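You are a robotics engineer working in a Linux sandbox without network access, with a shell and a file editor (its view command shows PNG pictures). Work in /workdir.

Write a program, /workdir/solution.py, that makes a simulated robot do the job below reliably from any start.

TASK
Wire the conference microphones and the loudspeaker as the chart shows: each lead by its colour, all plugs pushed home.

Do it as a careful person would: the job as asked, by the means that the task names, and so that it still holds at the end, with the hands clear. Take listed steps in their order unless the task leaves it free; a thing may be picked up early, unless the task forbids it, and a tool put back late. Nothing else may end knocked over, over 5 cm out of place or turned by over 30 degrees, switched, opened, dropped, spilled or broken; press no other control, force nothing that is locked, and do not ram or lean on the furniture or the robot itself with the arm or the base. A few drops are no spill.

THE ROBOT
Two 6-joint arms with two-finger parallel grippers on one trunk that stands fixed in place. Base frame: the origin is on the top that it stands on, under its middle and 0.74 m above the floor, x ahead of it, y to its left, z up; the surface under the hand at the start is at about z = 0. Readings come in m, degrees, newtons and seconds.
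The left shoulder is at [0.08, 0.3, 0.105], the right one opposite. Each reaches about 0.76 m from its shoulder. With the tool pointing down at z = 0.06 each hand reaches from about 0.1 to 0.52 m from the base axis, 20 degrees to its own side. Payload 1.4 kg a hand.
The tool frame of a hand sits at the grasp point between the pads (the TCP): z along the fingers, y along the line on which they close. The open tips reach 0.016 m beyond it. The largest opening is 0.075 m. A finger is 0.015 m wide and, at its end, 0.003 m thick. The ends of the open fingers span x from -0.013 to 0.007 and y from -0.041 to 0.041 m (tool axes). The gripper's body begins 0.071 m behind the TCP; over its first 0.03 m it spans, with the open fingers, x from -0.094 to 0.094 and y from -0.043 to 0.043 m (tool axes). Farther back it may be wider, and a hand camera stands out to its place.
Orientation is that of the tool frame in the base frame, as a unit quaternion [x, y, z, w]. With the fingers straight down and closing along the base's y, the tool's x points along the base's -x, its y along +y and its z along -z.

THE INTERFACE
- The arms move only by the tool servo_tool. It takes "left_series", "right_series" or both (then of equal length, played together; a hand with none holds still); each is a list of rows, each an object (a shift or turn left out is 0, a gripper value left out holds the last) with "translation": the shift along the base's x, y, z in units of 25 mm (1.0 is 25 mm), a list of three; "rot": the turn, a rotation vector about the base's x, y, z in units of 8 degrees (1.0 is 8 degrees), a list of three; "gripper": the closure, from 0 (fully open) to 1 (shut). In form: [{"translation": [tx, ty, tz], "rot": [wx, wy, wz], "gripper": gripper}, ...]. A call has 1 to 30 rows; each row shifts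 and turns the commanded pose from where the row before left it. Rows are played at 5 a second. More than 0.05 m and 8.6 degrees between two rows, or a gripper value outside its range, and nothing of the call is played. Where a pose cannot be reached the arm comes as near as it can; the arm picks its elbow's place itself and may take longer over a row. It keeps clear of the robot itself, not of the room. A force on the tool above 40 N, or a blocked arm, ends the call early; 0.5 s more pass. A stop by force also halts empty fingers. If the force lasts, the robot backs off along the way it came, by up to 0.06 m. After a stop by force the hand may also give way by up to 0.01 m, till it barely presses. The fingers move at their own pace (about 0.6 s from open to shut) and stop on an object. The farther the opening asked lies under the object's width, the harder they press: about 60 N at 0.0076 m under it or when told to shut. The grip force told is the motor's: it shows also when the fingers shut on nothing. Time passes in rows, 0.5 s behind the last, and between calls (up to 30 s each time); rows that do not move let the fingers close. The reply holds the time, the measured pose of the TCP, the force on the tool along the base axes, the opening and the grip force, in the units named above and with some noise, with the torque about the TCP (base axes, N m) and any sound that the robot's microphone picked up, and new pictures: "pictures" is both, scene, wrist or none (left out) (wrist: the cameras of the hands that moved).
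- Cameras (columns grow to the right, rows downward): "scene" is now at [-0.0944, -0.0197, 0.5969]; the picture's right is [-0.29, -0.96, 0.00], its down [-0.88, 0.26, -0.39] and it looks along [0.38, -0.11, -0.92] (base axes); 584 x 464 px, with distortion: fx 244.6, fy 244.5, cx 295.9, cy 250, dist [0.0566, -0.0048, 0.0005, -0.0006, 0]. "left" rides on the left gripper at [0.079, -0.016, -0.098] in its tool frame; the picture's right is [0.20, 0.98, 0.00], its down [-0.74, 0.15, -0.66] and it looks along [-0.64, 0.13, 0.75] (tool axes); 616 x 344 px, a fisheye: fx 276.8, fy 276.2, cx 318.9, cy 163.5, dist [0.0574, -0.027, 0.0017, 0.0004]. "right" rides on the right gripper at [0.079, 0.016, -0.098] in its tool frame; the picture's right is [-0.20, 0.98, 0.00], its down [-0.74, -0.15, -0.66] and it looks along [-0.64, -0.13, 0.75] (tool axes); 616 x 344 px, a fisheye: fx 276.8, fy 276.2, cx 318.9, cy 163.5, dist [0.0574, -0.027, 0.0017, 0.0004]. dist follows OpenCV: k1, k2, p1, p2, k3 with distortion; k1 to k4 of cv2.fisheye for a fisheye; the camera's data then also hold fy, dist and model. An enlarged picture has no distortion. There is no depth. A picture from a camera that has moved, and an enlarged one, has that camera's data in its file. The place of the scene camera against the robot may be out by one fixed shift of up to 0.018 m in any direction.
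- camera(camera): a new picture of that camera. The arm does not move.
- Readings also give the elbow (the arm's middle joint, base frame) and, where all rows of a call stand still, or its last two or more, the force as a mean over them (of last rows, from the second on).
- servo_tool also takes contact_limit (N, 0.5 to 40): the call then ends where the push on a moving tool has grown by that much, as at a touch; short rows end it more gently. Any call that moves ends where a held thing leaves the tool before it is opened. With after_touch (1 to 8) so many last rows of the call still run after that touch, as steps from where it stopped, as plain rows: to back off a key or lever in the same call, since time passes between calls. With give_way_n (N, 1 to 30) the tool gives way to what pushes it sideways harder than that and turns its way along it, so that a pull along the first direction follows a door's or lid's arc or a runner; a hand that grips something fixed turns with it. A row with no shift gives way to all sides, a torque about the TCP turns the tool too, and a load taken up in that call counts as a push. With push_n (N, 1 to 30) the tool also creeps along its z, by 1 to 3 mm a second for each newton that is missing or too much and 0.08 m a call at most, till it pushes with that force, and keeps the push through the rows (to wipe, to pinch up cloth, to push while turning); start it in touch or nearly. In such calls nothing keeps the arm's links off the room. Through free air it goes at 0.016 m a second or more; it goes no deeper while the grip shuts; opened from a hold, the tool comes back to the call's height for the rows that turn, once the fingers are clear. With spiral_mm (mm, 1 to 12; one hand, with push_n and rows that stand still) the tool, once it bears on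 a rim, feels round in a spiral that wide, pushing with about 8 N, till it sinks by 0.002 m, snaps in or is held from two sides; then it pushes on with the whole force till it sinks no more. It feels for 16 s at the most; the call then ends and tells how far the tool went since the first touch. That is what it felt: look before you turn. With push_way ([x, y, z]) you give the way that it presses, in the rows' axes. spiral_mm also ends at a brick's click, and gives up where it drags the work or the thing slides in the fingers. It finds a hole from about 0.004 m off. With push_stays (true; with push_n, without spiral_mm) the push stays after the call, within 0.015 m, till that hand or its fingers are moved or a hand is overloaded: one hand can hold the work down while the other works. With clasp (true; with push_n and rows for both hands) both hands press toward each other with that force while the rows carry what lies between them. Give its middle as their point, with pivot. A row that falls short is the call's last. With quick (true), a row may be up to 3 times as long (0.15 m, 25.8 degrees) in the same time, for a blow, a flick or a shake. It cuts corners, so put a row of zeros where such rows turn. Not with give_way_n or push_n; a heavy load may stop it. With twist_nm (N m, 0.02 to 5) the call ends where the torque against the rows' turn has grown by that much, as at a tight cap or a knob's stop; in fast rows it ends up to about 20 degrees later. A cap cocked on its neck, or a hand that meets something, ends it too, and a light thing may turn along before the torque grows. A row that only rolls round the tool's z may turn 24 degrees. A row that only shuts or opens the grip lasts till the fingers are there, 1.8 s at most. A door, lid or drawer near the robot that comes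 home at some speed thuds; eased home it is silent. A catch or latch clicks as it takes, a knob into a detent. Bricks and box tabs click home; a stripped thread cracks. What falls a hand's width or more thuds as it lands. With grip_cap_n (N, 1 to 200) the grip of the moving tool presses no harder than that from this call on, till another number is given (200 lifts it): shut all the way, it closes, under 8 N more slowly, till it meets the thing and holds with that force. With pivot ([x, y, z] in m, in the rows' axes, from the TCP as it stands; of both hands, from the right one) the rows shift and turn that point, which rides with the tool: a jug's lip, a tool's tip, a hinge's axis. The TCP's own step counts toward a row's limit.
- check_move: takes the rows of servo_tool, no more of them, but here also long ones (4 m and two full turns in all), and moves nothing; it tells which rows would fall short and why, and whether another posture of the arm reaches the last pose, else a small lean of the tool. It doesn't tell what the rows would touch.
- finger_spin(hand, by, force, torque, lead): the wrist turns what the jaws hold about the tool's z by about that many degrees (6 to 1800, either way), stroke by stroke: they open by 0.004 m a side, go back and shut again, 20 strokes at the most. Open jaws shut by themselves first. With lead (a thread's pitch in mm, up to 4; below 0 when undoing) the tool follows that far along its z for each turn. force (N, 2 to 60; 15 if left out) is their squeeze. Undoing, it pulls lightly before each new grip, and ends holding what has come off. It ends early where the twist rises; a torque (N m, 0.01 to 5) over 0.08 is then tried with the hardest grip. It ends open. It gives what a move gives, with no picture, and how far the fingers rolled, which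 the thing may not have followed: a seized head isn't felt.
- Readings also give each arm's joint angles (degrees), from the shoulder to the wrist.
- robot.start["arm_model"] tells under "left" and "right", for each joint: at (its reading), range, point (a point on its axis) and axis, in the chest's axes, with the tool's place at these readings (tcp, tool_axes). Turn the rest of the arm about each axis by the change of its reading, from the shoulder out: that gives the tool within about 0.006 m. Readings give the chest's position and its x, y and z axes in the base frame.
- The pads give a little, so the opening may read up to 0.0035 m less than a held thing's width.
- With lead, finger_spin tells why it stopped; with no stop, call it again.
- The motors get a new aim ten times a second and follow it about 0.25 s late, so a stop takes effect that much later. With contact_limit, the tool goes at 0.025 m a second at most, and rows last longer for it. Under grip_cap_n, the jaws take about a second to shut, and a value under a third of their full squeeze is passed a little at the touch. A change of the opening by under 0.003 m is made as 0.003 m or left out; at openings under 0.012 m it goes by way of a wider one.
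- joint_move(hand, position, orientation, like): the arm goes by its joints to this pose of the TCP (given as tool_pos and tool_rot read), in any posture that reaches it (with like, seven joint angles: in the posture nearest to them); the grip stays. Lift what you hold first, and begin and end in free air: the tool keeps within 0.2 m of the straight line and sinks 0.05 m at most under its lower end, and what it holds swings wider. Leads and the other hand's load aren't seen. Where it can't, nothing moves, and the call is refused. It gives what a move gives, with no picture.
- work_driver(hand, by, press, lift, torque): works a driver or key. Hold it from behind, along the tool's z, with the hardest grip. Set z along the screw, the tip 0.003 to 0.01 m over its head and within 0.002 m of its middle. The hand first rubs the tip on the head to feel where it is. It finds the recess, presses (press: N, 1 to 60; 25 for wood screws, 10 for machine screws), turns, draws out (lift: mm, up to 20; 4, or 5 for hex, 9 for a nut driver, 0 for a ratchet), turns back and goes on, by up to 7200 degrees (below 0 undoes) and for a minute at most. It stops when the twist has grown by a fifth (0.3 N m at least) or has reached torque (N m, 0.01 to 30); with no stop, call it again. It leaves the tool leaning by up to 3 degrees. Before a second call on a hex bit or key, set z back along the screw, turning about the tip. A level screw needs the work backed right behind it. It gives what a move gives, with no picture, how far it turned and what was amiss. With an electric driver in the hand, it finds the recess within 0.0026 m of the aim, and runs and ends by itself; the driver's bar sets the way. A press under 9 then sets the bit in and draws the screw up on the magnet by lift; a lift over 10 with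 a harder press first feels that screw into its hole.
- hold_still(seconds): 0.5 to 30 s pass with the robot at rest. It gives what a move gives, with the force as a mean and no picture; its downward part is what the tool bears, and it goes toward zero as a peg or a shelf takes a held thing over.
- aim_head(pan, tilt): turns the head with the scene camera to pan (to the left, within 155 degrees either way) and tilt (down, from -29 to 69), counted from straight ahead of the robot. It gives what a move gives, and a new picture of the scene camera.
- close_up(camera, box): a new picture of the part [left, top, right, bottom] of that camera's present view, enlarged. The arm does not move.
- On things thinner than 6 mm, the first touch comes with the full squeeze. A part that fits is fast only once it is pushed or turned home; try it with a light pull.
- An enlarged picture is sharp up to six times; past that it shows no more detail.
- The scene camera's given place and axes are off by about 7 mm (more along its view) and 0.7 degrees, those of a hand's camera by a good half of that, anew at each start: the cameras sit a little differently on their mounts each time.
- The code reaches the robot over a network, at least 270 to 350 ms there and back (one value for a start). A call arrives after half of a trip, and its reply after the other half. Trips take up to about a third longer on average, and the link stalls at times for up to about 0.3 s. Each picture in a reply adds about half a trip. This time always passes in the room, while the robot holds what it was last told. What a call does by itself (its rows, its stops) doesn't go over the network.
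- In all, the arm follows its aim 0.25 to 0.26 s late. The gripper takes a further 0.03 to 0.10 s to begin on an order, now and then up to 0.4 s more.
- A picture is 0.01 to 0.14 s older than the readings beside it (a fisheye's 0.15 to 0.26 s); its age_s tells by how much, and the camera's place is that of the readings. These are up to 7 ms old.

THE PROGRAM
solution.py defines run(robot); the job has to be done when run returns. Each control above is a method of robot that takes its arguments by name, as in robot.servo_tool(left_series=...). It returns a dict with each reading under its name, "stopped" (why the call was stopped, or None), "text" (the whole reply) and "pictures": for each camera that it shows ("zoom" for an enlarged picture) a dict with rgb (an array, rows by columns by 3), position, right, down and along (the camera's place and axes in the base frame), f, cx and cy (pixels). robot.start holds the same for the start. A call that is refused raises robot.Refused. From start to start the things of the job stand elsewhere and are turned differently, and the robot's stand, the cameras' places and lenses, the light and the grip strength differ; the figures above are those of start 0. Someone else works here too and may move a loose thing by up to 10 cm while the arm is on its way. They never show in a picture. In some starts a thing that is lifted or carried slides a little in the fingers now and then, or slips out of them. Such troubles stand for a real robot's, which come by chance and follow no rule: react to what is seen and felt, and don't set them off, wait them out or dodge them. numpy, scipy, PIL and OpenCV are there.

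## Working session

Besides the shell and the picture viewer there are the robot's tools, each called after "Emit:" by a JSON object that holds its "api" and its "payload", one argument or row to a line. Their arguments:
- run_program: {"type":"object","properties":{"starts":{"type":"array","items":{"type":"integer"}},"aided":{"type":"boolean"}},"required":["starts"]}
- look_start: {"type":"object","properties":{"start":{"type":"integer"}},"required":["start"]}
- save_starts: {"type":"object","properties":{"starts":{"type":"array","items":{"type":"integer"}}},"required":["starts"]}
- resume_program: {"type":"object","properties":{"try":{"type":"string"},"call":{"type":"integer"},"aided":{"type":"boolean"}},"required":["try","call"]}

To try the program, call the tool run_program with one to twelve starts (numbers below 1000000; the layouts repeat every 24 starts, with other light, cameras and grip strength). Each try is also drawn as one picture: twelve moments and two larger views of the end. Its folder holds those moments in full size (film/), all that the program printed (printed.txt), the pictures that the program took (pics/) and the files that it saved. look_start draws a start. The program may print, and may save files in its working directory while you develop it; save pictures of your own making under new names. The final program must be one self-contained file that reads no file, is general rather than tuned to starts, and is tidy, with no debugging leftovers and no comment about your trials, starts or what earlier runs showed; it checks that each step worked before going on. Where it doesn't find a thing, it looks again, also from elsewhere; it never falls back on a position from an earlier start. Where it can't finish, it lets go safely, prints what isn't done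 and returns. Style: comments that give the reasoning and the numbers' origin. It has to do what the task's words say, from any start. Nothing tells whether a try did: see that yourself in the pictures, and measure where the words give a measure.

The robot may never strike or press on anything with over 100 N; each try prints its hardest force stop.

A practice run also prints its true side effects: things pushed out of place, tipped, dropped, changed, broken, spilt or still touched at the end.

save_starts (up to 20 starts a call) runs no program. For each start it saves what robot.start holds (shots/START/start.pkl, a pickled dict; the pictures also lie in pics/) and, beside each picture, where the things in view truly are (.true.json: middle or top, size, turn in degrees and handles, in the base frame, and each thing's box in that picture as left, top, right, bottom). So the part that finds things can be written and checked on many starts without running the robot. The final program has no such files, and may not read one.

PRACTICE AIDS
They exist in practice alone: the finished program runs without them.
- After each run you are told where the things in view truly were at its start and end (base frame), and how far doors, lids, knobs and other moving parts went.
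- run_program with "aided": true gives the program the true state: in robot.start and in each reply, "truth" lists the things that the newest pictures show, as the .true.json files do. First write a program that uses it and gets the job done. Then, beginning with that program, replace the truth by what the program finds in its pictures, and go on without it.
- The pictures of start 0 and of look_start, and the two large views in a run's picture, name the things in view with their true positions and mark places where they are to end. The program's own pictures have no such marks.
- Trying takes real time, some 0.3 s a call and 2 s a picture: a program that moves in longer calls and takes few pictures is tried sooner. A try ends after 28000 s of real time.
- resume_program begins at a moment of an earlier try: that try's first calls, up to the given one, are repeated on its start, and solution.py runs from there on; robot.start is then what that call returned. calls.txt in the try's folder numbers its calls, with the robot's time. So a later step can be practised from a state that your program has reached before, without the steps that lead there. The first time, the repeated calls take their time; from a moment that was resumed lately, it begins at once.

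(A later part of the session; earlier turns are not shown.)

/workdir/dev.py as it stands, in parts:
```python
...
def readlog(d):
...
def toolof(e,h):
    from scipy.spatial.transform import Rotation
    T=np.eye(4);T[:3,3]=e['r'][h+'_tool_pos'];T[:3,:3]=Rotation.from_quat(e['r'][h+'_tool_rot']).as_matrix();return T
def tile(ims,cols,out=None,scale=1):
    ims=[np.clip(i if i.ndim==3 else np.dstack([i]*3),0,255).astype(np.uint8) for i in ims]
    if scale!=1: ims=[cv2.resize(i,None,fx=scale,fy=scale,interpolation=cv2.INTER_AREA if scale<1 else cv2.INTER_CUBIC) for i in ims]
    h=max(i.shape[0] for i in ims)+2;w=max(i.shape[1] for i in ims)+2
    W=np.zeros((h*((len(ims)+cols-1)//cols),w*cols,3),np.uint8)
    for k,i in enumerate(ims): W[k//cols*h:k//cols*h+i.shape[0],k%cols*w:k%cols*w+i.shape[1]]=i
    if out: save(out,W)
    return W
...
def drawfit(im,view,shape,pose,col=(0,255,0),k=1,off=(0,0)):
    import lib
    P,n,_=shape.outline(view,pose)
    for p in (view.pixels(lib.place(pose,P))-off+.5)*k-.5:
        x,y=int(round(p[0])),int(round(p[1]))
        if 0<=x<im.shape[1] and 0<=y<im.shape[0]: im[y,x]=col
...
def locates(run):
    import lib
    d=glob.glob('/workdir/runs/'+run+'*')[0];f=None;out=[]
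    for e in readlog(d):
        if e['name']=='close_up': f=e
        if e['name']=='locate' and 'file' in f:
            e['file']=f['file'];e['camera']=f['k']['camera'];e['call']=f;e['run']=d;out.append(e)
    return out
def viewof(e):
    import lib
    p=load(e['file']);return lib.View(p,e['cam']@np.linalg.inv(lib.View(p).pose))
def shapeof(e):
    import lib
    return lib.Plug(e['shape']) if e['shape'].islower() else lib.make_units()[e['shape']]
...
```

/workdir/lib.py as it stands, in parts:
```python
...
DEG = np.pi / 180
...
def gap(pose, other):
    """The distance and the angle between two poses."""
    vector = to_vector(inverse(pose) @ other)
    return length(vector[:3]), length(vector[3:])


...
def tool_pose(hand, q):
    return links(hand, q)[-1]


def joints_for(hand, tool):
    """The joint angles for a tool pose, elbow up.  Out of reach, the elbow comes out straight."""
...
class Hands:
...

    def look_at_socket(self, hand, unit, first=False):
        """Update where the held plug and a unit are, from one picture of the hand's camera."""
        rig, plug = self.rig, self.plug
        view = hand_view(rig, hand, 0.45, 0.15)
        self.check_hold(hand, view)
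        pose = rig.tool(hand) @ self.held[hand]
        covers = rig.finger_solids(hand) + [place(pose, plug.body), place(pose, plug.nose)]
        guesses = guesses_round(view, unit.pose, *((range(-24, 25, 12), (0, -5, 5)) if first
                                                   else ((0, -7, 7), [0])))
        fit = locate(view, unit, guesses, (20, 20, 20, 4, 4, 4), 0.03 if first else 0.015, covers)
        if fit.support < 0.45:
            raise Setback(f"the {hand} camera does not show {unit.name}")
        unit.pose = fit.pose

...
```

Emit:
{"api": "run_program", "payload": {
  "starts": [0,1,2,3,4,5,6,7,9,10,20,23]
}}

```text
start 0: the program ran to its end; ended at 155 s after 77 calls; force stops 0; side effects: none; picture: runs/026_start0/film.png
truly, at the start (base frame, m): white lead middle [0.245, 0.212, 0.003]; white plug middle [0.341, 0.229, 0.008], turned -102.0 degrees; white plug middle [0.327, 0.158, 0.008], turned -102.0 degrees; red lead middle [0.225, 0.022, 0.003]; red plug middle [0.322, 0.015, 0.008], turned -116.0 degrees; red plug middle [0.29, -0.05, 0.008], turned -116.0 degrees; blue lead middle [0.231, -0.159, 0.003]; blue plug middle [0.317, -0.114, 0.008], turned -85.0 degrees; blue plug middle [0.324, -0.186, 0.008], turned -85.0 degrees; yellow lead middle [0.261, -0.361, 0.003]; yellow plug middle [0.335, -0.299, 0.008], turned -72.0 degrees; yellow plug middle [0.357, -0.368, 0.008], turned -72.0 degrees; loudspeaker middle [0.501, 0.245, 0.076], turned -90.0 degrees; guest microphone middle [0.462, -0.241, 0.115], turned -88.0 degrees; clerk microphone middle [0.482, -0.395, 0.115], turned -80.0 degrees; control unit middle [0.455, 0.08, 0.021], turned -93.0 degrees
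truly, at the end (base frame, m): white lead middle [0.243, 0.158, 0.004]; white plug middle [0.337, 0.222, 0.008], turned -73.0 degrees; white plug middle [0.329, 0.133, 0.007], turned -79.0 degrees; red lead middle [0.225, 0.022, 0.003]; red plug middle [0.322, 0.015, 0.008], turned -116.0 degrees; red plug middle [0.29, -0.05, 0.008], turned -116.0 degrees; blue lead middle [0.231, -0.159, 0.003]; blue plug middle [0.317, -0.114, 0.008], turned -85.0 degrees; blue plug middle [0.324, -0.186, 0.008], turned -85.0 degrees; yellow lead middle [0.261, -0.361, 0.003]; yellow plug middle [0.335, -0.299, 0.008], turned -72.0 degrees; yellow plug middle [0.357, -0.368, 0.008], turned -72.0 degrees; guest microphone middle [0.462, -0.241, 0.115], turned -88.0 degrees; loudspeaker middle [0.501, 0.245, 0.076], turned -90.0 degrees; clerk microphone middle [0.482, -0.395, 0.115], turned -80.0 degrees; chair microphone middle [0.463, -0.1, 0.115], turned -90.0 degrees
('CONTROL', 'SPEAKER') the right camera does not show the white plug
('CONTROL', 'SPEAKER') the right camera does not show the white plug

start 1: the program ran to its end; ended at 170 s after 89 calls; force stops 0; side effects: none; picture: runs/026_start1/film.png
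truly, at the start (base frame, m): white lead middle [0.189, 0.273, 0.003]; white plug middle [0.281, 0.306, 0.008], turned -92.0 degrees; white plug middle [0.278, 0.234, 0.008], turned -92.0 degrees; red lead middle [0.219, 0.085, 0.006]; red plug middle [0.307, 0.132, 0.008], turned -84.0 degrees; red plug middle [0.309, 0.061, 0.008], turned -82.0 degrees; blue lead middle [0.237, -0.045, 0.005]; blue plug middle [0.332, -0.021, 0.008], turned -95.0 degrees; blue plug middle [0.322, -0.091, 0.008], turned -97.0 degrees; yellow lead middle [0.256, -0.285, 0.003]; yellow plug middle [0.308, -0.204, 0.008], turned -55.0 degrees; yellow plug middle [0.349, -0.263, 0.008], turned -55.0 degrees; loudspeaker middle [0.472, 0.301, 0.076], turned -88.0 degrees; clerk microphone middle [0.459, -0.357, 0.115], turned -89.0 degrees; control unit middle [0.463, 0.13, 0.021], turned -90.0 degrees; guest microphone middle [0.463, -0.2, 0.115], turned -90.0 degrees
truly, at the end (base frame, m): white lead middle [0.189, 0.273, 0.003]; white plug middle [0.281, 0.306, 0.008], turned -92.0 degrees; white plug middle [0.278, 0.234, 0.008], turned -92.0 degrees; red lead middle [0.389, 0.066, 0.034]; red plug middle [0.386, 0.208, 0.008], turned -5.0 degrees; red plug middle [0.434, -0.016, 0.055], turned 179.0 degrees; blue lead middle [0.287, 0.117, 0.009]; blue plug middle [0.282, 0.043, 0.008], turned 11.0 degrees; blue plug middle [0.252, 0.047, 0.008], turned -45.0 degrees; yellow lead middle [0.256, -0.285, 0.003]; yellow plug middle [0.308, -0.204, 0.008], turned -55.0 degrees; yellow plug middle [0.349, -0.263, 0.008], turned -55.0 degrees; loudspeaker middle [0.472, 0.301, 0.076], turned -88.0 degrees; clerk microphone middle [0.459, -0.357, 0.115], turned -89.0 degrees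; guest microphone middle [0.463, -0.2, 0.115], turned -90.0 degrees; control unit middle [0.463, 0.13, 0.021], turned -90.0 degrees
('CHAIR', 'IN') ok
('CONTROL', 'MICS') the right hand cannot get at the plug
('CONTROL', 'MICS') the right hand cannot get at the plug

start 2: the program ran to its end; ended at 179 s after 90 calls; force stops 0; side effects: none; picture: runs/026_start2/film.png
truly, at the start (base frame, m): white lead middle [0.197, 0.165, 0.004]; white plug middle [0.26, 0.239, 0.008], turned -62.0 degrees; white plug middle [0.295, 0.177, 0.007], turned -62.0 degrees; red lead middle [0.208, 0.093, 0.005]; red plug middle [0.303, 0.108, 0.008], turned -103.0 degrees; red plug middle [0.287, 0.038, 0.008], turned -103.0 degrees; blue lead middle [0.221, -0.103, 0.003]; blue plug middle [0.29, -0.036, 0.008], turned -68.0 degrees; blue plug middle [0.317, -0.103, 0.008], turned -68.0 degrees; yellow lead middle [0.247, -0.295, 0.003]; yellow plug middle [0.343, -0.308, 0.008], turned -120.0 degrees; yellow plug middle [0.307, -0.37, 0.008], turned -120.0 degrees; loudspeaker middle [0.459, 0.308, 0.076], turned -86.0 degrees; clerk microphone middle [0.485, -0.35, 0.115], turned -92.0 degrees; guest microphone middle [0.458, -0.197, 0.115], turned -84.0 degrees; control unit middle [0.46, 0.141, 0.021], turned -87.0 degrees
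truly, at the end (base frame, m): white lead middle [0.197, 0.165, 0.004]; white plug middle [0.26, 0.239, 0.008], turned -62.0 degrees; white plug middle [0.295, 0.177, 0.007], turned -62.0 degrees; red lead middle [0.208, 0.093, 0.005]; red plug middle [0.303, 0.108, 0.008], turned -103.0 degrees; red plug middle [0.287, 0.038, 0.008], turned -103.0 degrees; blue lead middle [0.432, -0.106, 0.09]; blue plug middle [0.434, -0.084, 0.055], turned 0.0 degrees; blue plug middle [0.356, -0.106, 0.017], turned -67.0 degrees; yellow lead middle [0.247, -0.295, 0.003]; yellow plug middle [0.343, -0.308, 0.008], turned -120.0 degrees; yellow plug middle [0.307, -0.37, 0.008], turned -120.0 degrees; loudspeaker middle [0.459, 0.308, 0.076], turned -86.0 degrees; guest microphone middle [0.458, -0.197, 0.115], turned -84.0 degrees; clerk microphone middle [0.485, -0.35, 0.115], turned -92.0 degrees; control unit middle [0.46, 0.141, 0.021], turned -87.0 degrees
('CHAIR', 'OUT') ok
('GUEST', 'IN') the right camera does not show the blue plug
('GUEST', 'IN') the right camera does not show the blue plug

start 3: the program crashed; ended at 158 s after 78 calls; force stops 1, the hardest at 43 N; side effects: conf guest tipped; conf yellow a is still touched; conf yellow lead is still touched; picture: runs/026_start3/film.png
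truly, at the start (base frame, m): white lead middle [0.186, 0.178, 0.003]; white plug middle [0.275, 0.218, 0.008], turned -87.0 degrees; white plug middle [0.278, 0.146, 0.008], turned -87.0 degrees; red lead middle [0.236, 0.019, 0.003]; red plug middle [0.309, 0.082, 0.008], turned -71.0 degrees; red plug middle [0.332, 0.014, 0.008], turned -71.0 degrees; blue lead middle [0.218, -0.132, 0.003]; blue plug middle [0.308, -0.095, 0.008], turned -90.0 degrees; blue plug middle [0.308, -0.167, 0.008], turned -90.0 degrees; yellow lead middle [0.233, -0.309, 0.003]; yellow plug middle [0.327, -0.286, 0.008], turned -99.0 degrees; yellow plug middle [0.317, -0.358, 0.008], turned -98.0 degrees; loudspeaker middle [0.518, 0.249, 0.076], turned -79.0 degrees; guest microphone middle [0.463, -0.25, 0.115], turned -90.0 degrees; clerk microphone middle [0.46, -0.389, 0.115], turned -88.0 degrees; control unit middle [0.463, 0.08, 0.021], turned -90.0 degrees
truly, at the end (base frame, m): white lead middle [0.186, 0.178, 0.003]; white plug middle [0.275, 0.218, 0.008], turned -87.0 degrees; white plug middle [0.278, 0.146, 0.008], turned -87.0 degrees; red lead middle [0.236, 0.019, 0.003]; red plug middle [0.309, 0.082, 0.008], turned -71.0 degrees; red plug middle [0.332, 0.014, 0.008], turned -71.0 degrees; blue lead middle [0.218, -0.132, 0.003]; blue plug middle [0.308, -0.095, 0.008], turned -90.0 degrees; blue plug middle [0.308, -0.167, 0.008], turned -90.0 degrees; yellow lead middle [0.343, -0.251, 0.089]; yellow plug middle [0.354, -0.224, 0.095], turned 48.0 degrees; yellow plug middle [0.373, -0.366, 0.022], turned -172.0 degrees; guest microphone middle [0.329, -0.166, 0.071], turned -40.0 degrees; chair microphone middle [0.46, -0.098, 0.115], turned -90.0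 degrees; clerk microphone middle [0.46, -0.389, 0.115], turned -88.0 degrees; wiring chart middle [0.642, -0.08, 0.133], turned -90.0 degrees
side if anchored else side)
    ~~~~~~~~~~~~~^^^^^^^^^^^^^^^^^^^^^^^^^^^^^^^^^^^^^^^^^^
  File "solution.py", line 1686, in w
    r=fn(s,*a,**k)
  File "solution.py", line 1533, in plug_in
    reply = rig.press(hand, self.tip(hand), force * down)
  File "solution.py", line 1717, in _p
    r=_press(s,hand,point,force);note('   press %.0f'%length(force),r.get(hand+'_mean force'),r.get('heard'));return r
  File "solution.py", line 357, in press
    return self.play(hand, [(self.told[hand] + goal) / 2] + [goal] * 4)
           ~~~~~~~~~^^^^^^^^^^^^^^^^^^^^^^^^^^^^^^^^^^^^^^^^^^^^^^^^^^^
  File "solution.py", line 303, in play
    raise Setback(f"the {hand} arm was stopped: {reply['stopped']}")
<run_path>.Setback: the right arm was stopped: stopped in row 5 (right hand): the arm was blocked; the commanded pose is now the measured one

During handling of the above exception, another exception occurred:

Traceback (most recent call last):
  File "solution.py", line 1742, in run
    print(key,e);job.lookout.view(np.array([.35,-.08,0]),.35);job.recover(key)
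                                                              ~~~~~~~~~~~^^^^^
  File "solution.py", line 1686, in w
    r=fn(s,*a,**k)
  File "solution.py", line 1625, in recover
    hands.lay_down(hand, self.bench.socket(key) @ shift(-0.12, 0, -UNIT_HEIGHT))
    ~~~~~~~~~~~~~~^^^^^^^^^^^^^^^^^^^^^^^^^^^^^^^^^^^^^^^^^^^^^^^^^^^^^^^^^^^^^^
  File "solution.py", line 1686, in w
    r=fn(s,*a,**k)
  File "solution.py", line 1442, in lay_down
    rig.glide(hand, tool, 0.005)
    ~~~~~~~~~^^^^^^^^^^^^^^^^^^^
  File "solution.py", line 339, in glide
    self.follow(hand, path, opening)
    ~~~~~~~~~~~^^^^^^^^^^^^^^^^^^^^^
  File "solution.py", line 1654, in _f
    r=_follow(s,hand,path,*a,**k)
  File "solution.py", line 320, in follow
    self.play(hand, [*commands, commands[-1], commands[-1], path[-1]], opening)
    ~~~~~~~~~^^^^^^^^^^^^^^^^^^^^^^^^^^^^^^^^^^^^^^^^^^^^^^^^^^^^^^^^^^^^^^^^^^
  File "solution.py", line 303, in play
    raise Setback(f"the {hand} arm was stopped: {reply['stopped']}")
<run_path>.Setback: the right arm was stopped: stopped in row 21 (right hand): the force on the tool passed its limit at 43 N (the readings are from after the stop); the commanded pose is now the measured one

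start 4: the program ran to its end; ended at 149 s after 67 calls; force stops 0; side effects: none; picture: runs/026_start4/film.png
truly, at the start (base frame, m): white lead middle [0.216, 0.167, 0.003]; white plug middle [0.295, 0.221, 0.008], turned -77.0 degrees; white plug middle [0.315, 0.152, 0.008], turned -80.0 degrees; red lead middle [0.239, 0.018, 0.003]; red plug middle [0.328, 0.053, 0.008], turned -91.0 degrees; red plug middle [0.328, -0.018, 0.008], turned -90.0 degrees; blue lead middle [0.176, -0.095, 0.003]; blue plug middle [0.272, -0.082, 0.008], turned -104.0 degrees; blue plug middle [0.255, -0.152, 0.008], turned -104.0 degrees; yellow lead middle [0.176, -0.253, 0.003]; yellow plug middle [0.264, -0.212, 0.008], turned -87.0 degrees; yellow plug middle [0.267, -0.284, 0.008], turned -87.0 degrees; loudspeaker middle [0.46, 0.307, 0.076], turned -87.0 degrees; clerk microphone middle [0.483, -0.347, 0.115], turned -102.0 degrees; guest microphone middle [0.46, -0.194, 0.115], turned -85.0 degrees; control unit middle [0.463, 0.13, 0.021], turned -90.0 degrees
truly, at the end (base frame, m): white lead middle [0.226, 0.204, 0.003]; white plug middle [0.302, 0.226, 0.008], turned -102.0 degrees; white plug middle [0.325, 0.181, 0.008], turned -84.0 degrees; red lead middle [0.239, 0.018, 0.003]; red plug middle [0.328, 0.053, 0.008], turned -91.0 degrees; red plug middle [0.328, -0.018, 0.008], turned -90.0 degrees; blue lead middle [0.176, -0.095, 0.003]; blue plug middle [0.272, -0.082, 0.008], turned -104.0 degrees; blue plug middle [0.255, -0.152, 0.008], turned -104.0 degrees; yellow lead middle [0.176, -0.253, 0.003]; yellow plug middle [0.264, -0.212, 0.008], turned -87.0 degrees; yellow plug middle [0.267, -0.284, 0.008], turned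 -87.0 degrees; loudspeaker middle [0.46, 0.307, 0.076], turned -87.0 degrees; clerk microphone middle [0.483, -0.347, 0.115], turned -102.0 degrees; guest microphone middle [0.46, -0.194, 0.115], turned -85.0 degrees; control unit middle [0.463, 0.13, 0.021], turned -90.0 degrees
('CONTROL', 'SPEAKER') the right camera does not show the white plug
('CONTROL', 'SPEAKER') the right camera does not show the white plug

start 5: the program ran to its end; ended at 365 s after 173 calls; force stops 0; side effects: none; picture: runs/026_start5/film.png
truly, at the start (base frame, m): white lead middle [0.224, 0.293, 0.003]; white plug middle [0.32, 0.313, 0.008], turned -100.0 degrees; white plug middle [0.308, 0.242, 0.008], turned -99.0 degrees; red lead middle [0.249, 0.106, 0.003]; red plug middle [0.344, 0.125, 0.008], turned -100.0 degrees; red plug middle [0.331, 0.054, 0.008], turned -100.0 degrees; blue lead middle [0.204, -0.133, 0.005]; blue plug middle [0.278, -0.071, 0.008], turned -73.0 degrees; blue plug middle [0.3, -0.141, 0.008], turned -73.0 degrees; yellow lead middle [0.247, -0.227, 0.003]; yellow plug middle [0.344, -0.23, 0.008], turned -114.0 degrees; yellow plug middle [0.314, -0.296, 0.008], turned -114.0 degrees; loudspeaker middle [0.484, 0.304, 0.076], turned -94.0 degrees; clerk microphone middle [0.456, -0.344, 0.115], turned -91.0 degrees; control unit middle [0.463, 0.13, 0.021], turned -90.0 degrees; guest microphone middle [0.463, -0.2, 0.115], turned -90.0 degrees
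truly, at the end (base frame, m): white lead middle [0.224, 0.293, 0.003]; white plug middle [0.32, 0.313, 0.008], turned -100.0 degrees; white plug middle [0.308, 0.242, 0.008], turned -99.0 degrees; red lead middle [0.408, 0.023, 0.046]; red plug middle [0.297, 0.067, 0.01], turned -168.0 degrees; red plug middle [0.431, -0.021, 0.055], turned 178.0 degrees; blue lead middle [0.204, -0.133, 0.005]; blue plug middle [0.278, -0.071, 0.008], turned -73.0 degrees; blue plug middle [0.3, -0.141, 0.008], turned -73.0 degrees; yellow lead middle [0.247, -0.227, 0.003]; yellow plug middle [0.344, -0.23, 0.008], turned -114.0 degrees; yellow plug middle [0.314, -0.296, 0.008], turned -114.0 degrees; loudspeaker middle [0.484, 0.304, 0.076], turned -94.0 degrees; clerk microphone middle [0.456, -0.344, 0.115], turned -91.0 degrees; guest microphone middle [0.463, -0.2, 0.115], turned -90.0 degrees; control unit middle [0.463, 0.13, 0.021], turned -90.0 degrees
('CHAIR', 'IN') ok
('CONTROL', 'MICS') the red plug does not click into CONTROL MICS

start 6: the program ran to its end; ended at 208 s after 101 calls; force stops 0; side effects: none; picture: runs/026_start6/film.png
truly, at the start (base frame, m): white lead middle [0.229, 0.337, 0.003]; white plug middle [0.326, 0.338, 0.008], turned -111.0 degrees; white plug middle [0.301, 0.271, 0.008], turned -111.0 degrees; red lead middle [0.226, 0.149, 0.003]; red plug middle [0.319, 0.175, 0.008], turned -96.0 degrees; red plug middle [0.312, 0.104, 0.008], turned -96.0 degrees; blue lead middle [0.227, -0.051, 0.003]; blue plug middle [0.324, -0.051, 0.008], turned -112.0 degrees; blue plug middle [0.297, -0.118, 0.008], turned -112.0 degrees; yellow lead middle [0.178, -0.261, 0.003]; yellow plug middle [0.275, -0.26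, 0.008], turned -111.0 degrees; yellow plug middle [0.249, -0.327, 0.008], turned -111.0 degrees; loudspeaker middle [0.468, 0.312, 0.076], turned -85.0 degrees; clerk microphone middle [0.451, -0.35, 0.115], turned -88.0 degrees; control unit middle [0.463, 0.13, 0.021], turned -90.0 degrees; guest microphone middle [0.459, -0.193, 0.115], turned -92.0 degrees
truly, at the end (base frame, m): white lead middle [0.229, 0.337, 0.003]; white plug middle [0.326, 0.338, 0.008], turned -111.0 degrees; white plug middle [0.301, 0.271, 0.008], turned -111.0 degrees; red lead middle [0.226, 0.149, 0.003]; red plug middle [0.319, 0.175, 0.008], turned -96.0 degrees; red plug middle [0.312, 0.104, 0.008], turned -96.0 degrees; blue lead middle [0.224, -0.09, 0.003]; blue plug middle [0.298, -0.026, 0.008], turned -69.0 degrees; blue plug middle [0.322, -0.1, 0.008], turned -76.0 degrees; yellow lead middle [0.178, -0.261, 0.003]; yellow plug middle [0.275, -0.26, 0.008], turned -111.0 degrees; yellow plug middle [0.249, -0.327, 0.008], turned -111.0 degrees; clerk microphone middle [0.451, -0.35, 0.115], turned -88.0 degrees; loudspeaker middle [0.468, 0.312, 0.076], turned -85.0 degrees; guest microphone middle [0.459, -0.193, 0.115], turned -92.0 degrees; control unit middle [0.463, 0.13, 0.021], turned -90.0 degrees
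('CHAIR', 'OUT') the left arm does not reach
('CHAIR', 'OUT') the left camera does not show the blue plug

start 7: the program ran to its end; ended at 185 s after 84 calls; force stops 0; side effects: none; picture: runs/026_start7/film.png
truly, at the start (base frame, m): white lead middle [0.164, 0.186, 0.004]; white plug middle [0.248, 0.244, 0.008], turned -75.0 degrees; white plug middle [0.26, 0.161, 0.007], turned -83.0 degrees; red lead middle [0.224, 0.069, 0.005]; red plug middle [0.306, 0.125, 0.008], turned -76.0 degrees; red plug middle [0.317, 0.054, 0.008], turned -77.0 degrees; blue lead middle [0.22, -0.061, 0.004]; blue plug middle [0.317, -0.053, 0.008], turned -105.0 degrees; blue plug middle [0.296, -0.121, 0.008], turned -107.0 degrees; yellow lead middle [0.244, -0.2, 0.003]; yellow plug middle [0.34, -0.21, 0.008], turned -118.0 degrees; yellow plug middle [0.307, -0.273, 0.008], turned -118.0 degrees; loudspeaker middle [0.457, 0.293, 0.076], turned -88.0 degrees; clerk microphone middle [0.487, -0.349, 0.115], turned -98.0 degrees; guest microphone middle [0.456, -0.197, 0.115], turned -87.0 degrees; control unit middle [0.463, 0.13, 0.021], turned -90.0 degrees
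truly, at the end (base frame, m): white lead middle [0.164, 0.186, 0.004]; white plug middle [0.248, 0.244, 0.008], turned -75.0 degrees; white plug middle [0.26, 0.161, 0.007], turned -83.0 degrees; red lead middle [0.224, 0.069, 0.005]; red plug middle [0.306, 0.125, 0.008], turned -76.0 degrees; red plug middle [0.317, 0.054, 0.008], turned -77.0 degrees; blue lead middle [0.22, -0.061, 0.004]; blue plug middle [0.317, -0.053, 0.008], turned -105.0 degrees; blue plug middle [0.296, -0.121, 0.008], turned -107.0 degrees; yellow lead middle [0.373, -0.22, 0.034]; yellow plug middle [0.289, -0.27, 0.015], turned -37.0 degrees; yellow plug middle [0.407, -0.327, 0.011], turned -2.0 degrees; loudspeaker middle [0.457, 0.293, 0.076], turned -88.0 degrees; guest microphone middle [0.429, -0.199, 0.115], turned -75.0 degrees; clerk microphone middle [0.487, -0.349, 0.115], turned -98.0 degrees; control unit middle [0.463, 0.13, 0.021], turned -90.0 degrees
('GUEST', 'OUT') the right arm was stopped: stopped in row 5 (right hand): the arm was blocked; the commanded pose is now the measured one
('GUEST', 'OUT') the right camera does not show the yellow plug

start 9: the program ran to its end; ended at 187 s after 95 calls; force stops 0; side effects: none; picture: runs/026_start9/film.png
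truly, at the start (base frame, m): white lead middle [0.252, 0.3, 0.003]; white plug middle [0.337, 0.349, 0.008], turned -82.0 degrees; white plug middle [0.348, 0.278, 0.008], turned -82.0 degrees; red lead middle [0.221, 0.089, 0.003]; red plug middle [0.292, 0.154, 0.008], turned -69.0 degrees; red plug middle [0.318, 0.087, 0.008], turned -69.0 degrees; blue lead middle [0.204, -0.128, 0.003]; blue plug middle [0.293, -0.091, 0.008], turned -89.0 degrees; blue plug middle [0.294, -0.163, 0.008], turned -89.0 degrees; yellow lead middle [0.172, -0.301, 0.003]; yellow plug middle [0.264, -0.27, 0.008], turned -93.0 degrees; yellow plug middle [0.26, -0.342, 0.008], turned -93.0 degrees; loudspeaker middle [0.478, 0.304, 0.076], turned -84.0 degrees; clerk microphone middle [0.478, -0.359, 0.115], turned -97.0 degrees; guest microphone middle [0.463, -0.2, 0.115], turned -90.0 degrees; control unit middle [0.463, 0.13, 0.021], turned -90.0 degrees
truly, at the end (base frame, m): white lead middle [0.252, 0.3, 0.003]; white plug middle [0.337, 0.349, 0.008], turned -82.0 degrees; white plug middle [0.348, 0.278, 0.008], turned -82.0 degrees; red lead middle [0.432, 0.022, 0.095]; red plug middle [0.372, 0.055, 0.019], turned -148.0 degrees; red plug middle [0.419, -0.013, 0.055], turned -177.0 degrees; blue lead middle [0.204, -0.128, 0.003]; blue plug middle [0.293, -0.091, 0.008], turned -89.0 degrees; blue plug middle [0.294, -0.163, 0.008], turned -89.0 degrees; yellow lead middle [0.172, -0.301, 0.003]; yellow plug middle [0.264, -0.27, 0.008], turned -93.0 degrees; yellow plug middle [0.26, -0.342, 0.008], turned -93.0 degrees; loudspeaker middle [0.478, 0.304, 0.076], turned -84.0 degrees; clerk microphone middle [0.478, -0.359, 0.115], turned -97.0 degrees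; guest microphone middle [0.463, -0.2, 0.115], turned -90.0 degrees; control unit middle [0.463, 0.13, 0.021], turned -90.0 degrees
('CHAIR', 'IN') ok
('CONTROL', 'MICS') the left camera does not show the red plug
('CONTROL', 'MICS') the left camera does not show the red plug

start 10: the program ran to its end; ended at 171 s after 91 calls; force stops 0; side effects: none; picture: runs/026_start10/film.png
truly, at the start (base frame, m): white lead middle [0.209, 0.329, 0.003]; white plug middle [0.305, 0.314, 0.008], turned -120.0 degrees; white plug middle [0.269, 0.252, 0.008], turned -120.0 degrees; red lead middle [0.232, 0.16, 0.003]; red plug middle [0.327, 0.177, 0.008], turned -102.0 degrees; red plug middle [0.312, 0.106, 0.008], turned -102.0 degrees; blue lead middle [0.23, -0.073, 0.003]; blue plug middle [0.286, 0.005, 0.008], turned -57.0 degrees; blue plug middle [0.325, -0.055, 0.008], turned -57.0 degrees; yellow lead middle [0.25, -0.28, 0.003]; yellow plug middle [0.341, -0.247, 0.008], turned -92.0 degrees; yellow plug middle [0.338, -0.319, 0.008], turned -92.0 degrees; loudspeaker middle [0.476, 0.356, 0.076], turned -88.0 degrees; guest microphone middle [0.463, -0.15, 0.115], turned -90.0 degrees; clerk microphone middle [0.472, -0.297, 0.115], turned -94.0 degrees; control unit middle [0.463, 0.18, 0.021], turned -90.0 degrees
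truly, at the end (base frame, m): white lead middle [0.209, 0.329, 0.003]; white plug middle [0.305, 0.314, 0.008], turned -120.0 degrees; white plug middle [0.269, 0.252, 0.008], turned -120.0 degrees; red lead middle [0.232, 0.16, 0.003]; red plug middle [0.327, 0.177, 0.008], turned -102.0 degrees; red plug middle [0.312, 0.106, 0.008], turned -102.0 degrees; blue lead middle [0.405, -0.125, 0.051]; blue plug middle [0.434, -0.034, 0.055], turned 0.0 degrees; blue plug middle [0.388, -0.097, 0.009], turned -79.0 degrees; yellow lead middle [0.25, -0.28, 0.003]; yellow plug middle [0.341, -0.247, 0.008], turned -92.0 degrees; yellow plug middle [0.338, -0.319, 0.008], turned -92.0 degrees; clerk microphone middle [0.472, -0.297, 0.115], turned -94.0 degrees; loudspeaker middle [0.476, 0.356, 0.076], turned -88.0 degrees; guest microphone middle [0.463, -0.15, 0.115], turned -90.0 degrees; control unit middle [0.463, 0.18, 0.021], turned -90.0 degrees
('CHAIR', 'OUT') ok
('GUEST', 'IN') the right hand cannot get at the plug
('GUEST', 'IN') the right hand cannot get at the plug

start 20: the program crashed; ended at 159 s after 77 calls; force stops 0; side effects: none; picture: runs/026_start20/film.png
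truly, at the start (base frame, m): white lead middle [0.465, 0.451, 0.003]; white plug middle [0.546, 0.396, 0.008], turned -145.0 degrees; white plug middle [0.487, 0.356, 0.008], turned -145.0 degrees; red lead middle [0.387, 0.332, 0.003]; red plug middle [0.477, 0.298, 0.008], turned -132.0 degrees; red plug middle [0.429, 0.245, 0.008], turned -132.0 degrees; blue lead middle [0.243, 0.266, 0.003]; blue plug middle [0.31, 0.196, 0.008], turned -158.0 degrees; blue plug middle [0.243, 0.169, 0.008], turned -158.0 degrees; yellow lead middle [0.192, 0.103, 0.003]; yellow plug middle [0.281, 0.06, 0.008], turned -139.0 degrees; yellow plug middle [0.227, 0.013, 0.008], turned -139.0 degrees; control unit middle [0.561, 0.189, 0.021], turned -135.0 degrees; chair microphone middle [0.433, 0.062, 0.115], turned -135.0 degrees; clerk microphone middle [0.272, -0.184, 0.115], turned -134.0 degrees; loudspeaker middle [0.702, 0.276, 0.076], turned -137.0 degrees
truly, at the end (base frame, m): white lead middle [0.645, 0.324, 0.065]; white plug middle [0.615, 0.301, 0.008], turned -173.0 degrees; white plug middle [0.58, 0.249, 0.059], turned 26.0 degrees; red lead middle [0.396, 0.332, 0.003]; red plug middle [0.483, 0.288, 0.008], turned -138.0 degrees; red plug middle [0.429, 0.245, 0.008], turned -133.0 degrees; blue lead middle [0.243, 0.266, 0.003]; blue plug middle [0.31, 0.196, 0.008], turned -158.0 degrees; blue plug middle [0.243, 0.169, 0.008], turned -158.0 degrees; yellow lead middle [0.192, 0.103, 0.003]; yellow plug middle [0.281, 0.06, 0.008], turned -139.0 degrees; yellow plug middle [0.227, 0.013, 0.008], turned -139.0 degrees; control unit middle [0.561, 0.189, 0.021], turned -135.0 degrees; loudspeaker middle [0.702, 0.276, 0.076], turned -137.0 degrees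; chair microphone middle [0.433, 0.062, 0.115], turned -135.0 degrees; wiring chart middle [0.574, -0.051, 0.133], turned -135.0 degrees
e "solution.py", line 1686, in w
    r=fn(s,*a,**k)
  File "solution.py", line 1533, in plug_in
    reply = rig.press(hand, self.tip(hand), force * down)
  File "solution.py", line 1717, in _p
    r=_press(s,hand,point,force);note('   press %.0f'%length(force),r.get(hand+'_mean force'),r.get('heard'));return r
  File "solution.py", line 357, in press
    return self.play(hand, [(self.told[hand] + goal) / 2] + [goal] * 4)
           ~~~~~~~~~^^^^^^^^^^^^^^^^^^^^^^^^^^^^^^^^^^^^^^^^^^^^^^^^^^^
  File "solution.py", line 303, in play
    raise Setback(f"the {hand} arm was stopped: {reply['stopped']}")
<run_path>.Setback: the left arm was stopped: stopped in row 5 (left hand): the arm was blocked; the commanded pose is now the measured one

During handling of the above exception, another exception occurred:

Traceback (most recent call last):
  File "solution.py", line 1742, in run
    print(key,e);job.lookout.view(np.array([.35,-.08,0]),.35);job.recover(key)
                                                              ~~~~~~~~~~~^^^^^
  File "solution.py", line 1686, in w
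    r=fn(s,*a,**k)
  File "solution.py", line 1625, in recover
    hands.lay_down(hand, self.bench.socket(key) @ shift(-0.12, 0, -UNIT_HEIGHT))
    ~~~~~~~~~~~~~~^^^^^^^^^^^^^^^^^^^^^^^^^^^^^^^^^^^^^^^^^^^^^^^^^^^^^^^^^^^^^^
  File "solution.py", line 1686, in w
    r=fn(s,*a,**k)
  File "solution.py", line 1441, in lay_down
    self.travel(hand, joints_for(hand, shift(z=0.03) @ tool))
    ~~~~~~~~~~~^^^^^^^^^^^^^^^^^^^^^^^^^^^^^^^^^^^^^^^^^^^^^^
  File "solution.py", line 1377, in travel
    rig.follow(hand, plan_route(hand, rig.joints(hand), goal, room, pace), opening)
    ~~~~~~~~~~^^^^^^^^^^^^^^^^^^^^^^^^^^^^^^^^^^^^^^^^^^^^^^^^^^^^^^^^^^^^^^^^^^^^^
  File "solution.py", line 1654, in _f
    r=_follow(s,hand,path,*a,**k)
  File "solution.py", line 320, in follow
    self.play(hand, [*commands, commands[-1], commands[-1], path[-1]], opening)
    ~~~~~~~~~^^^^^^^^^^^^^^^^^^^^^^^^^^^^^^^^^^^^^^^^^^^^^^^^^^^^^^^^^^^^^^^^^^
  File "solution.py", line 303, in play
    raise Setback(f"the {hand} arm was stopped: {reply['stopped']}")
<run_path>.Setback: the left arm was stopped: stopped in row 10 (left hand): the held thing left the tool; the commanded pose is now the measured one

start 23: the program ran to its end; ended at 238 s after 108 calls; force stops 0; side effects: conf chair tipped; picture: runs/026_start23/film.png
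truly, at the start (base frame, m): white lead middle [0.479, 0.446, 0.003]; white plug middle [0.537, 0.366, 0.008], turned -165.0 degrees; white plug middle [0.467, 0.348, 0.008], turned -165.0 degrees; red lead middle [0.331, 0.301, 0.003]; red plug middle [0.422, 0.269, 0.008], turned -131.0 degrees; red plug middle [0.375, 0.215, 0.008], turned -131.0 degrees; blue lead middle [0.2, 0.129, 0.003]; blue plug middle [0.291, 0.096, 0.008], turned -131.0 degrees; blue plug middle [0.243, 0.042, 0.008], turned -131.0 degrees; yellow lead middle [0.086, 0.016, 0.003]; yellow plug middle [0.183, 0.014, 0.008], turned -113.0 degrees; yellow plug middle [0.154, -0.052, 0.008], turned -113.0 degrees; clerk microphone middle [0.232, -0.159, 0.115], turned -144.0 degrees; control unit middle [0.561, 0.189, 0.021], turned -135.0 degrees; guest microphone middle [0.325, -0.041, 0.115], turned -131.0 degrees; chair microphone middle [0.433, 0.062, 0.115], turned -135.0 degrees
truly, at the end (base frame, m): white lead middle [0.479, 0.446, 0.003]; white plug middle [0.537, 0.366, 0.008], turned -165.0 degrees; white plug middle [0.467, 0.348, 0.008], turned -165.0 degrees; red lead middle [0.336, 0.219, 0.007]; red plug middle [0.422, 0.255, 0.008], turned -85.0 degrees; red plug middle [0.348, 0.173, 0.028], turned 172.0 degrees; blue lead middle [0.2, 0.129, 0.003]; blue plug middle [0.291, 0.096, 0.008], turned -131.0 degrees; blue plug middle [0.243, 0.042, 0.008], turned -131.0 degrees; yellow lead middle [0.086, 0.016, 0.003]; yellow plug middle [0.183, 0.014, 0.008], turned -113.0 degrees; yellow plug middle [0.154, -0.052, 0.008], turned -113.0 degrees; clerk microphone middle [0.232, -0.159, 0.115], turned -144.0 degrees; chair microphone middle [0.385, 0.219, 0.06],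 turned 41.0 degrees; guest microphone middle [0.325, -0.041, 0.115], turned -132.0 degrees; control unit middle [0.561, 0.189, 0.021], turned -135.0 degrees
('CHAIR', 'IN') the right camera does not show the red plug
('CHAIR', 'IN') the left arm was stopped: stopped in row 5 (left hand): the arm was blocked; the commanded pose is now the measured one
```

```bash
cd /workdir && for s in 1 2 3 5 7 9 10 20 23; do echo "== $s"; grep -E "tip|press|take|SETB" runs/026_start$s/notes.txt | awk '/take/{t=$0} /press 10/{print t; print p} /press [1-9]/{printf "%s %s|", $3,$6 $7} /press 0/{print ""; z=1; next} /SETB/{print substr($0,1,60)} z{print;z=0} {p=$0}' | cut -c1-150; done
```

```text
== 1
[66] take left body 13.9 [1.1 1.5 9.6] pitch -47
[76]    tip [-0.1 33.8 -6.7] axis [-0.1  0.4] yaw 179.4
10 7.36]None|15 12.04]None|20 18.13]snap|
[81]    tip [ -0.3  33.8 -13.1] axis [-0.7  0.7] yaw 179.3
[85] SETBACK the right hand cannot get at the plug
[87] SETBACK the right hand cannot get at the plug
== 2
[54] take right body 14.1 [ 0.2 -0.7 10.8] pitch -48
[66]    tip [ -0.5 -33.7  -6.4] axis [-0.1 -0.2] yaw -179.8
10 6.55]None|15 10.94]None|20 16.31]None|24 18.55]snap|
[72]    tip [ -0.6 -33.7 -12.8] axis [-0.7 -0.5] yaw -179.8
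[80] SETBACK the right camera does not show the blue plug
[86] SETBACK the right camera does not show the blue plug
== 3
[60] take right body 14.0 [-0.8 -0.4 10.3] pitch -49
[70]    tip [ -0.5 -33.7  -3.9] axis [-0.3 -0.3] yaw 179.9
10 5.43]None|15 9.27]None|[73] SETBACK the right arm was stopped: stopped in row 5 (ri
== 5
[62] take left body 14.1 [1.  0.2 9.8] pitch -48
[78]    tip [-0.1 33.8 -6.5] axis [ 0.1 -0.1] yaw 179.7
10 6.29]None|15 11.38]None|20 16.41]None|24 19.76]snap|
[84]    tip [ -0.4  33.8 -12.9] axis [-0.3 -0.1] yaw 179.7

[138]    tip [ -4.  -55.8   0.1] axis [-0.6 -0.3] yaw 179.2

[146]    tip [ -4.4 -56.5   0.1] axis [-0.5 -0.1] yaw 179.4

[156]    tip [ -3.4 -56.8   0.1] axis [-0.3 -0.3] yaw 179.4

[164]    tip [ -5.5 -54.9   0.1] axis [-0.5  0.3] yaw 179.3
[165] SETBACK the red plug does not click into CONTROL MICS
== 7
[52] take right body 14.0 [0.4 1.  9.6] pitch -48
[66]    tip [  0.2 -33.8  -7.2] axis [-0.3  0.1] yaw 179.9
10 7.79]None|15 11.24]None|20 16.02]None|[70] SETBACK the right arm was stopped: stopped in row 5 (ri
[80] SETBACK the right camera does not show the yellow plug
== 9
[60] take left body 14.1 [-1.2 -0.5  9.9] pitch -48
[72]    tip [-0.6 33.9 -6.3] axis [-0.3  0.2] yaw 179.9
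10 6.15]None|15 11.52]None|20 16.39]snap|
[77]    tip [ -0.8  33.9 -12.7] axis [-0.7  0.5] yaw 179.9
[83] SETBACK the left camera does not show the red plug
[91] SETBACK the left camera does not show the red plug
== 10
[58] take right body 14.0 [0.  1.2 8.8] pitch -48
[77]    tip [ -0.5 -33.7  -4.4] axis [-0.1 -0.1] yaw -179.7
10 5.13]None|15 9.21]None|20 15.89]None|24 19.0]snap|
[83]    tip [ -1.  -33.6 -13. ] axis [-0.6 -0.1] yaw -179.7
[87] SETBACK the right hand cannot get at the plug
[89] SETBACK the right hand cannot get at the plug
== 20
[41] SETBACK the left hand does not get to the plug
[61] take left body 13.0 [-1.8 -0.3 15. ] pitch -38
[72]    tip [-2.1 55.9 -9.6] axis [-0.5  0. ] yaw -89.5
10 5.77]None|15 10.14]None|[75] SETBACK the left arm was stopped: stopped in row 5 (lef
== 23
[37] SETBACK the right camera does not show the red plug
[83] take left body 14.1 [ 0.1 -0.2  9.5] pitch -47
[97]    tip [-1.9 33.8 -6. ] axis [-0.4  0.3] yaw -179.9
10 5.7]None|15 10.8]None|[100] SETBACK the left arm was stopped: stopped in row 5 (le
```

```bash
cd /workdir && cat > t17.py <<'P'
from dev import *
from lib import *
import sys,re
for r in sys.argv[1:]:
    d=glob.glob('runs/'+r)[0];print(r)
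    L=readlog(d);prev=None
    for e in L:
        if e['name']=='servo_tool':
            h='left' if 'left_series' in e['k'] else 'right';T=toolof(e,h);q=joints_for(h,T);g=gap(T,tool_pose(h,e['told'][h]))
            if g[0]>.085: print(' ',e['n'],'gap %.0f %.0f'%(g[0]*1e3,g[1]/DEG),(e['told'][h]-q)/DEG,'q',(q/DEG).astype(int),np.array(e['r'].get(h+'_mean force',e['r'][h+'_force'])),'dt %.1f'%(e['r']['t']-prev['r']['t']),e['r'].get('heard'),(e['r']['stopped'] or '')[:20])
        if 'r' in e: prev=e
P
python3 t17.py 026_start{2,3,5,7,20,23} 023_start3 021_start3 | cut -c1-170
```

```text
026_start2
  68 gap 86 17 [ 0.1  4.1  3.6  9.2  3.5 -0. ] q [ 36  12 109  22 -22 -30] [ 1.4 -0.1 10.9] dt 1.8 None 
  69 gap 114 23 [ 0.2  5.6  4.9 12.   4.8 -0.1] q [ 36  13 109  22 -22 -30] [ 1.8  0.6 16.3] dt 1.8 None 
  70 gap 130 27 [ 0.1  6.4  5.4 14.6  5.7 -0.1] q [ 36  13 109  22 -22 -30] [-0.  -1.  18.6] dt 1.9 snap 
026_start3
  72 gap 88 18 [ 0.1  3.3  3.9 10.7  0.4 -0. ] q [  2   0 124  18   0  -2] [3.7 0.3 9.3] dt 1.8 None 
  73 gap 121 25 [ 0.1  5.   5.3 14.8  0.6  0.1] q [  2   0 124  17   0  -2] [ 3.9  0.7 13.4] dt 2.3 None stopped in row 5 (ri
  78 gap 97 23 [-4.8  4.6  4.3 11.3 12.  -0.2] q [ 45  -9 144  21 -48  95] [-8.   1.9  4.8] dt 5.0 None stopped in row 21 (r
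026_start5
  80 gap 89 17 [-0.   4.9  3.4  8.2 -4.   0. ] q [-47  26  89  30  27  36] [ 0.1 -0.2 11.4] dt 1.8 None 
  81 gap 117 23 [-0.   6.5  4.6 11.  -5.4  0. ] q [-47  27  89  30  27  36] [ 1.4 -1.8 16.4] dt 1.9 None 
  82 gap 136 27 [-0.   7.5  5.3 13.2 -6.5 -0. ] q [-47  27  90  30  27  36] [ 0.4 -1.  19.8] dt 1.8 snap 
026_start7
  68 gap 90 18 [ 0.1  3.6  3.9 10.8  1.1  0.1] q [ 12  -1 126  15  -6  -8] [ 1.8  0.5 11.2] dt 1.8 None 
  69 gap 116 24 [ 0.   4.8  4.8 14.4  1.3  0. ] q [ 12  -1 126  15  -6  -8] [ 2.5  0.7 16. ] dt 1.9 None 
  70 gap 146 30 [ 0.1  5.7  6.4 18.2  1.7  0.1] q [ 12   0 126  14  -6  -8] [ 4.5  2.2 19.3] dt 2.4 snap stopped in row 5 (ri
026_start20
  74 gap 96 19 [ 0.2  5.1  2.8 10.2  5.3  0.1] q [  3  28  89  23 -32 -37] [ 4.2 -1.4 10.1] dt 1.8 None 
  75 gap 140 27 [ 0.4  7.2  5.1 13.4  8.  -0. ] q [  3  28  89  22 -33 -37] [ 4.5 -0.6 17.9] dt 2.3 None stopped in row 5 (le
026_start23
  99 gap 93 19 [ 0.1  4.1  3.8 10.4  2.1  0.1] q [-23   8 115  16 -14 -17] [ 2.3 -1.4 10.8] dt 1.9 None 
  100 gap 128 26 [-0.   5.7  5.2 14.8  3.1 -0.1] q [-23   9 115  15 -14 -17] [ 2.  -0.7 15.4] dt 2.4 None stopped in row 5 (le
023_start3
  90 gap 111 22 [ 0.2  5.1  5.7 10.5  4.   0.1] q [ 29   9 114  21 -17 -21] [-11.6  -9.4  32.4] dt 1.9 None stopped in row 5 (ri
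021_start3
  96 gap 98 20 [ 0.1  4.8  4.8 10.6  3.  -0. ] q [ 26  14 105  32 -13 -23] [-0.  -0.1 17.6] dt 2.4 snap 
  98 gap 119 25 [ 0.2  6.4  5.6 12.9  3.9 -0.1] q [ 26  14 106  32 -13 -23] [ 0.6  0.4 21.8] dt 2.5 None 
  100 gap 146 31 [ 0.1  8.2  7.2 15.5  4.7 -0.2] q [ 26  14 106  32 -13 -23] [-1.2 -1.1 28.5] dt 2.4 None 
  102 gap 180 39 [ 0.1 10.6  8.9 19.3  5.5  0. ] q [ 26  14 105  31 -13 -23] [-1.5 -1.4 31.6] dt 2.5 None stopped in row 5 (ri
```

```bash
cd /workdir && cat > bad.py <<'P'
import sys
from dev import *
from lib import *
ims=[];thr=float(sys.argv[1])
for r in sys.argv[2:]:
  for d in sorted(glob.glob('runs/'+r)):
    for e in locates(d[5:]+'/'):
        if e['camera']!='scene' and e['support']<thr and e['by']!='look_at_socket':
            v=viewof(e);s=shapeof(e);k=370/v.size[0];im=np.clip(cv2.resize(v.rgb,None,fx=k,fy=k,interpolation=cv2.INTER_AREA)*1.3,0,255).astype(np.uint8)
            drawfit(im,v,s,e['guesses'][0],(255,0,255),k);drawfit(im,v,s,e['pose'],k=k)
            cv2.putText(im,'%s %d %.2f'%(d[5:],e['n'],e['support']),(2,12),0,.45,(255,255,0));ims.append(im)
tile(ims[:16],4,'v/a.png');print(len(ims))
P
sed -i "s|d=glob.glob('/workdir/runs/'+run+'\*')\[0\];f=None|d='/workdir/runs/'+run[:-1] if run.endswith('/') else glob.glob('/workdir/runs/'+run+'*')[0];f=None|" dev.py; python3 bad.py .5 '026*'
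```

```text
15
```

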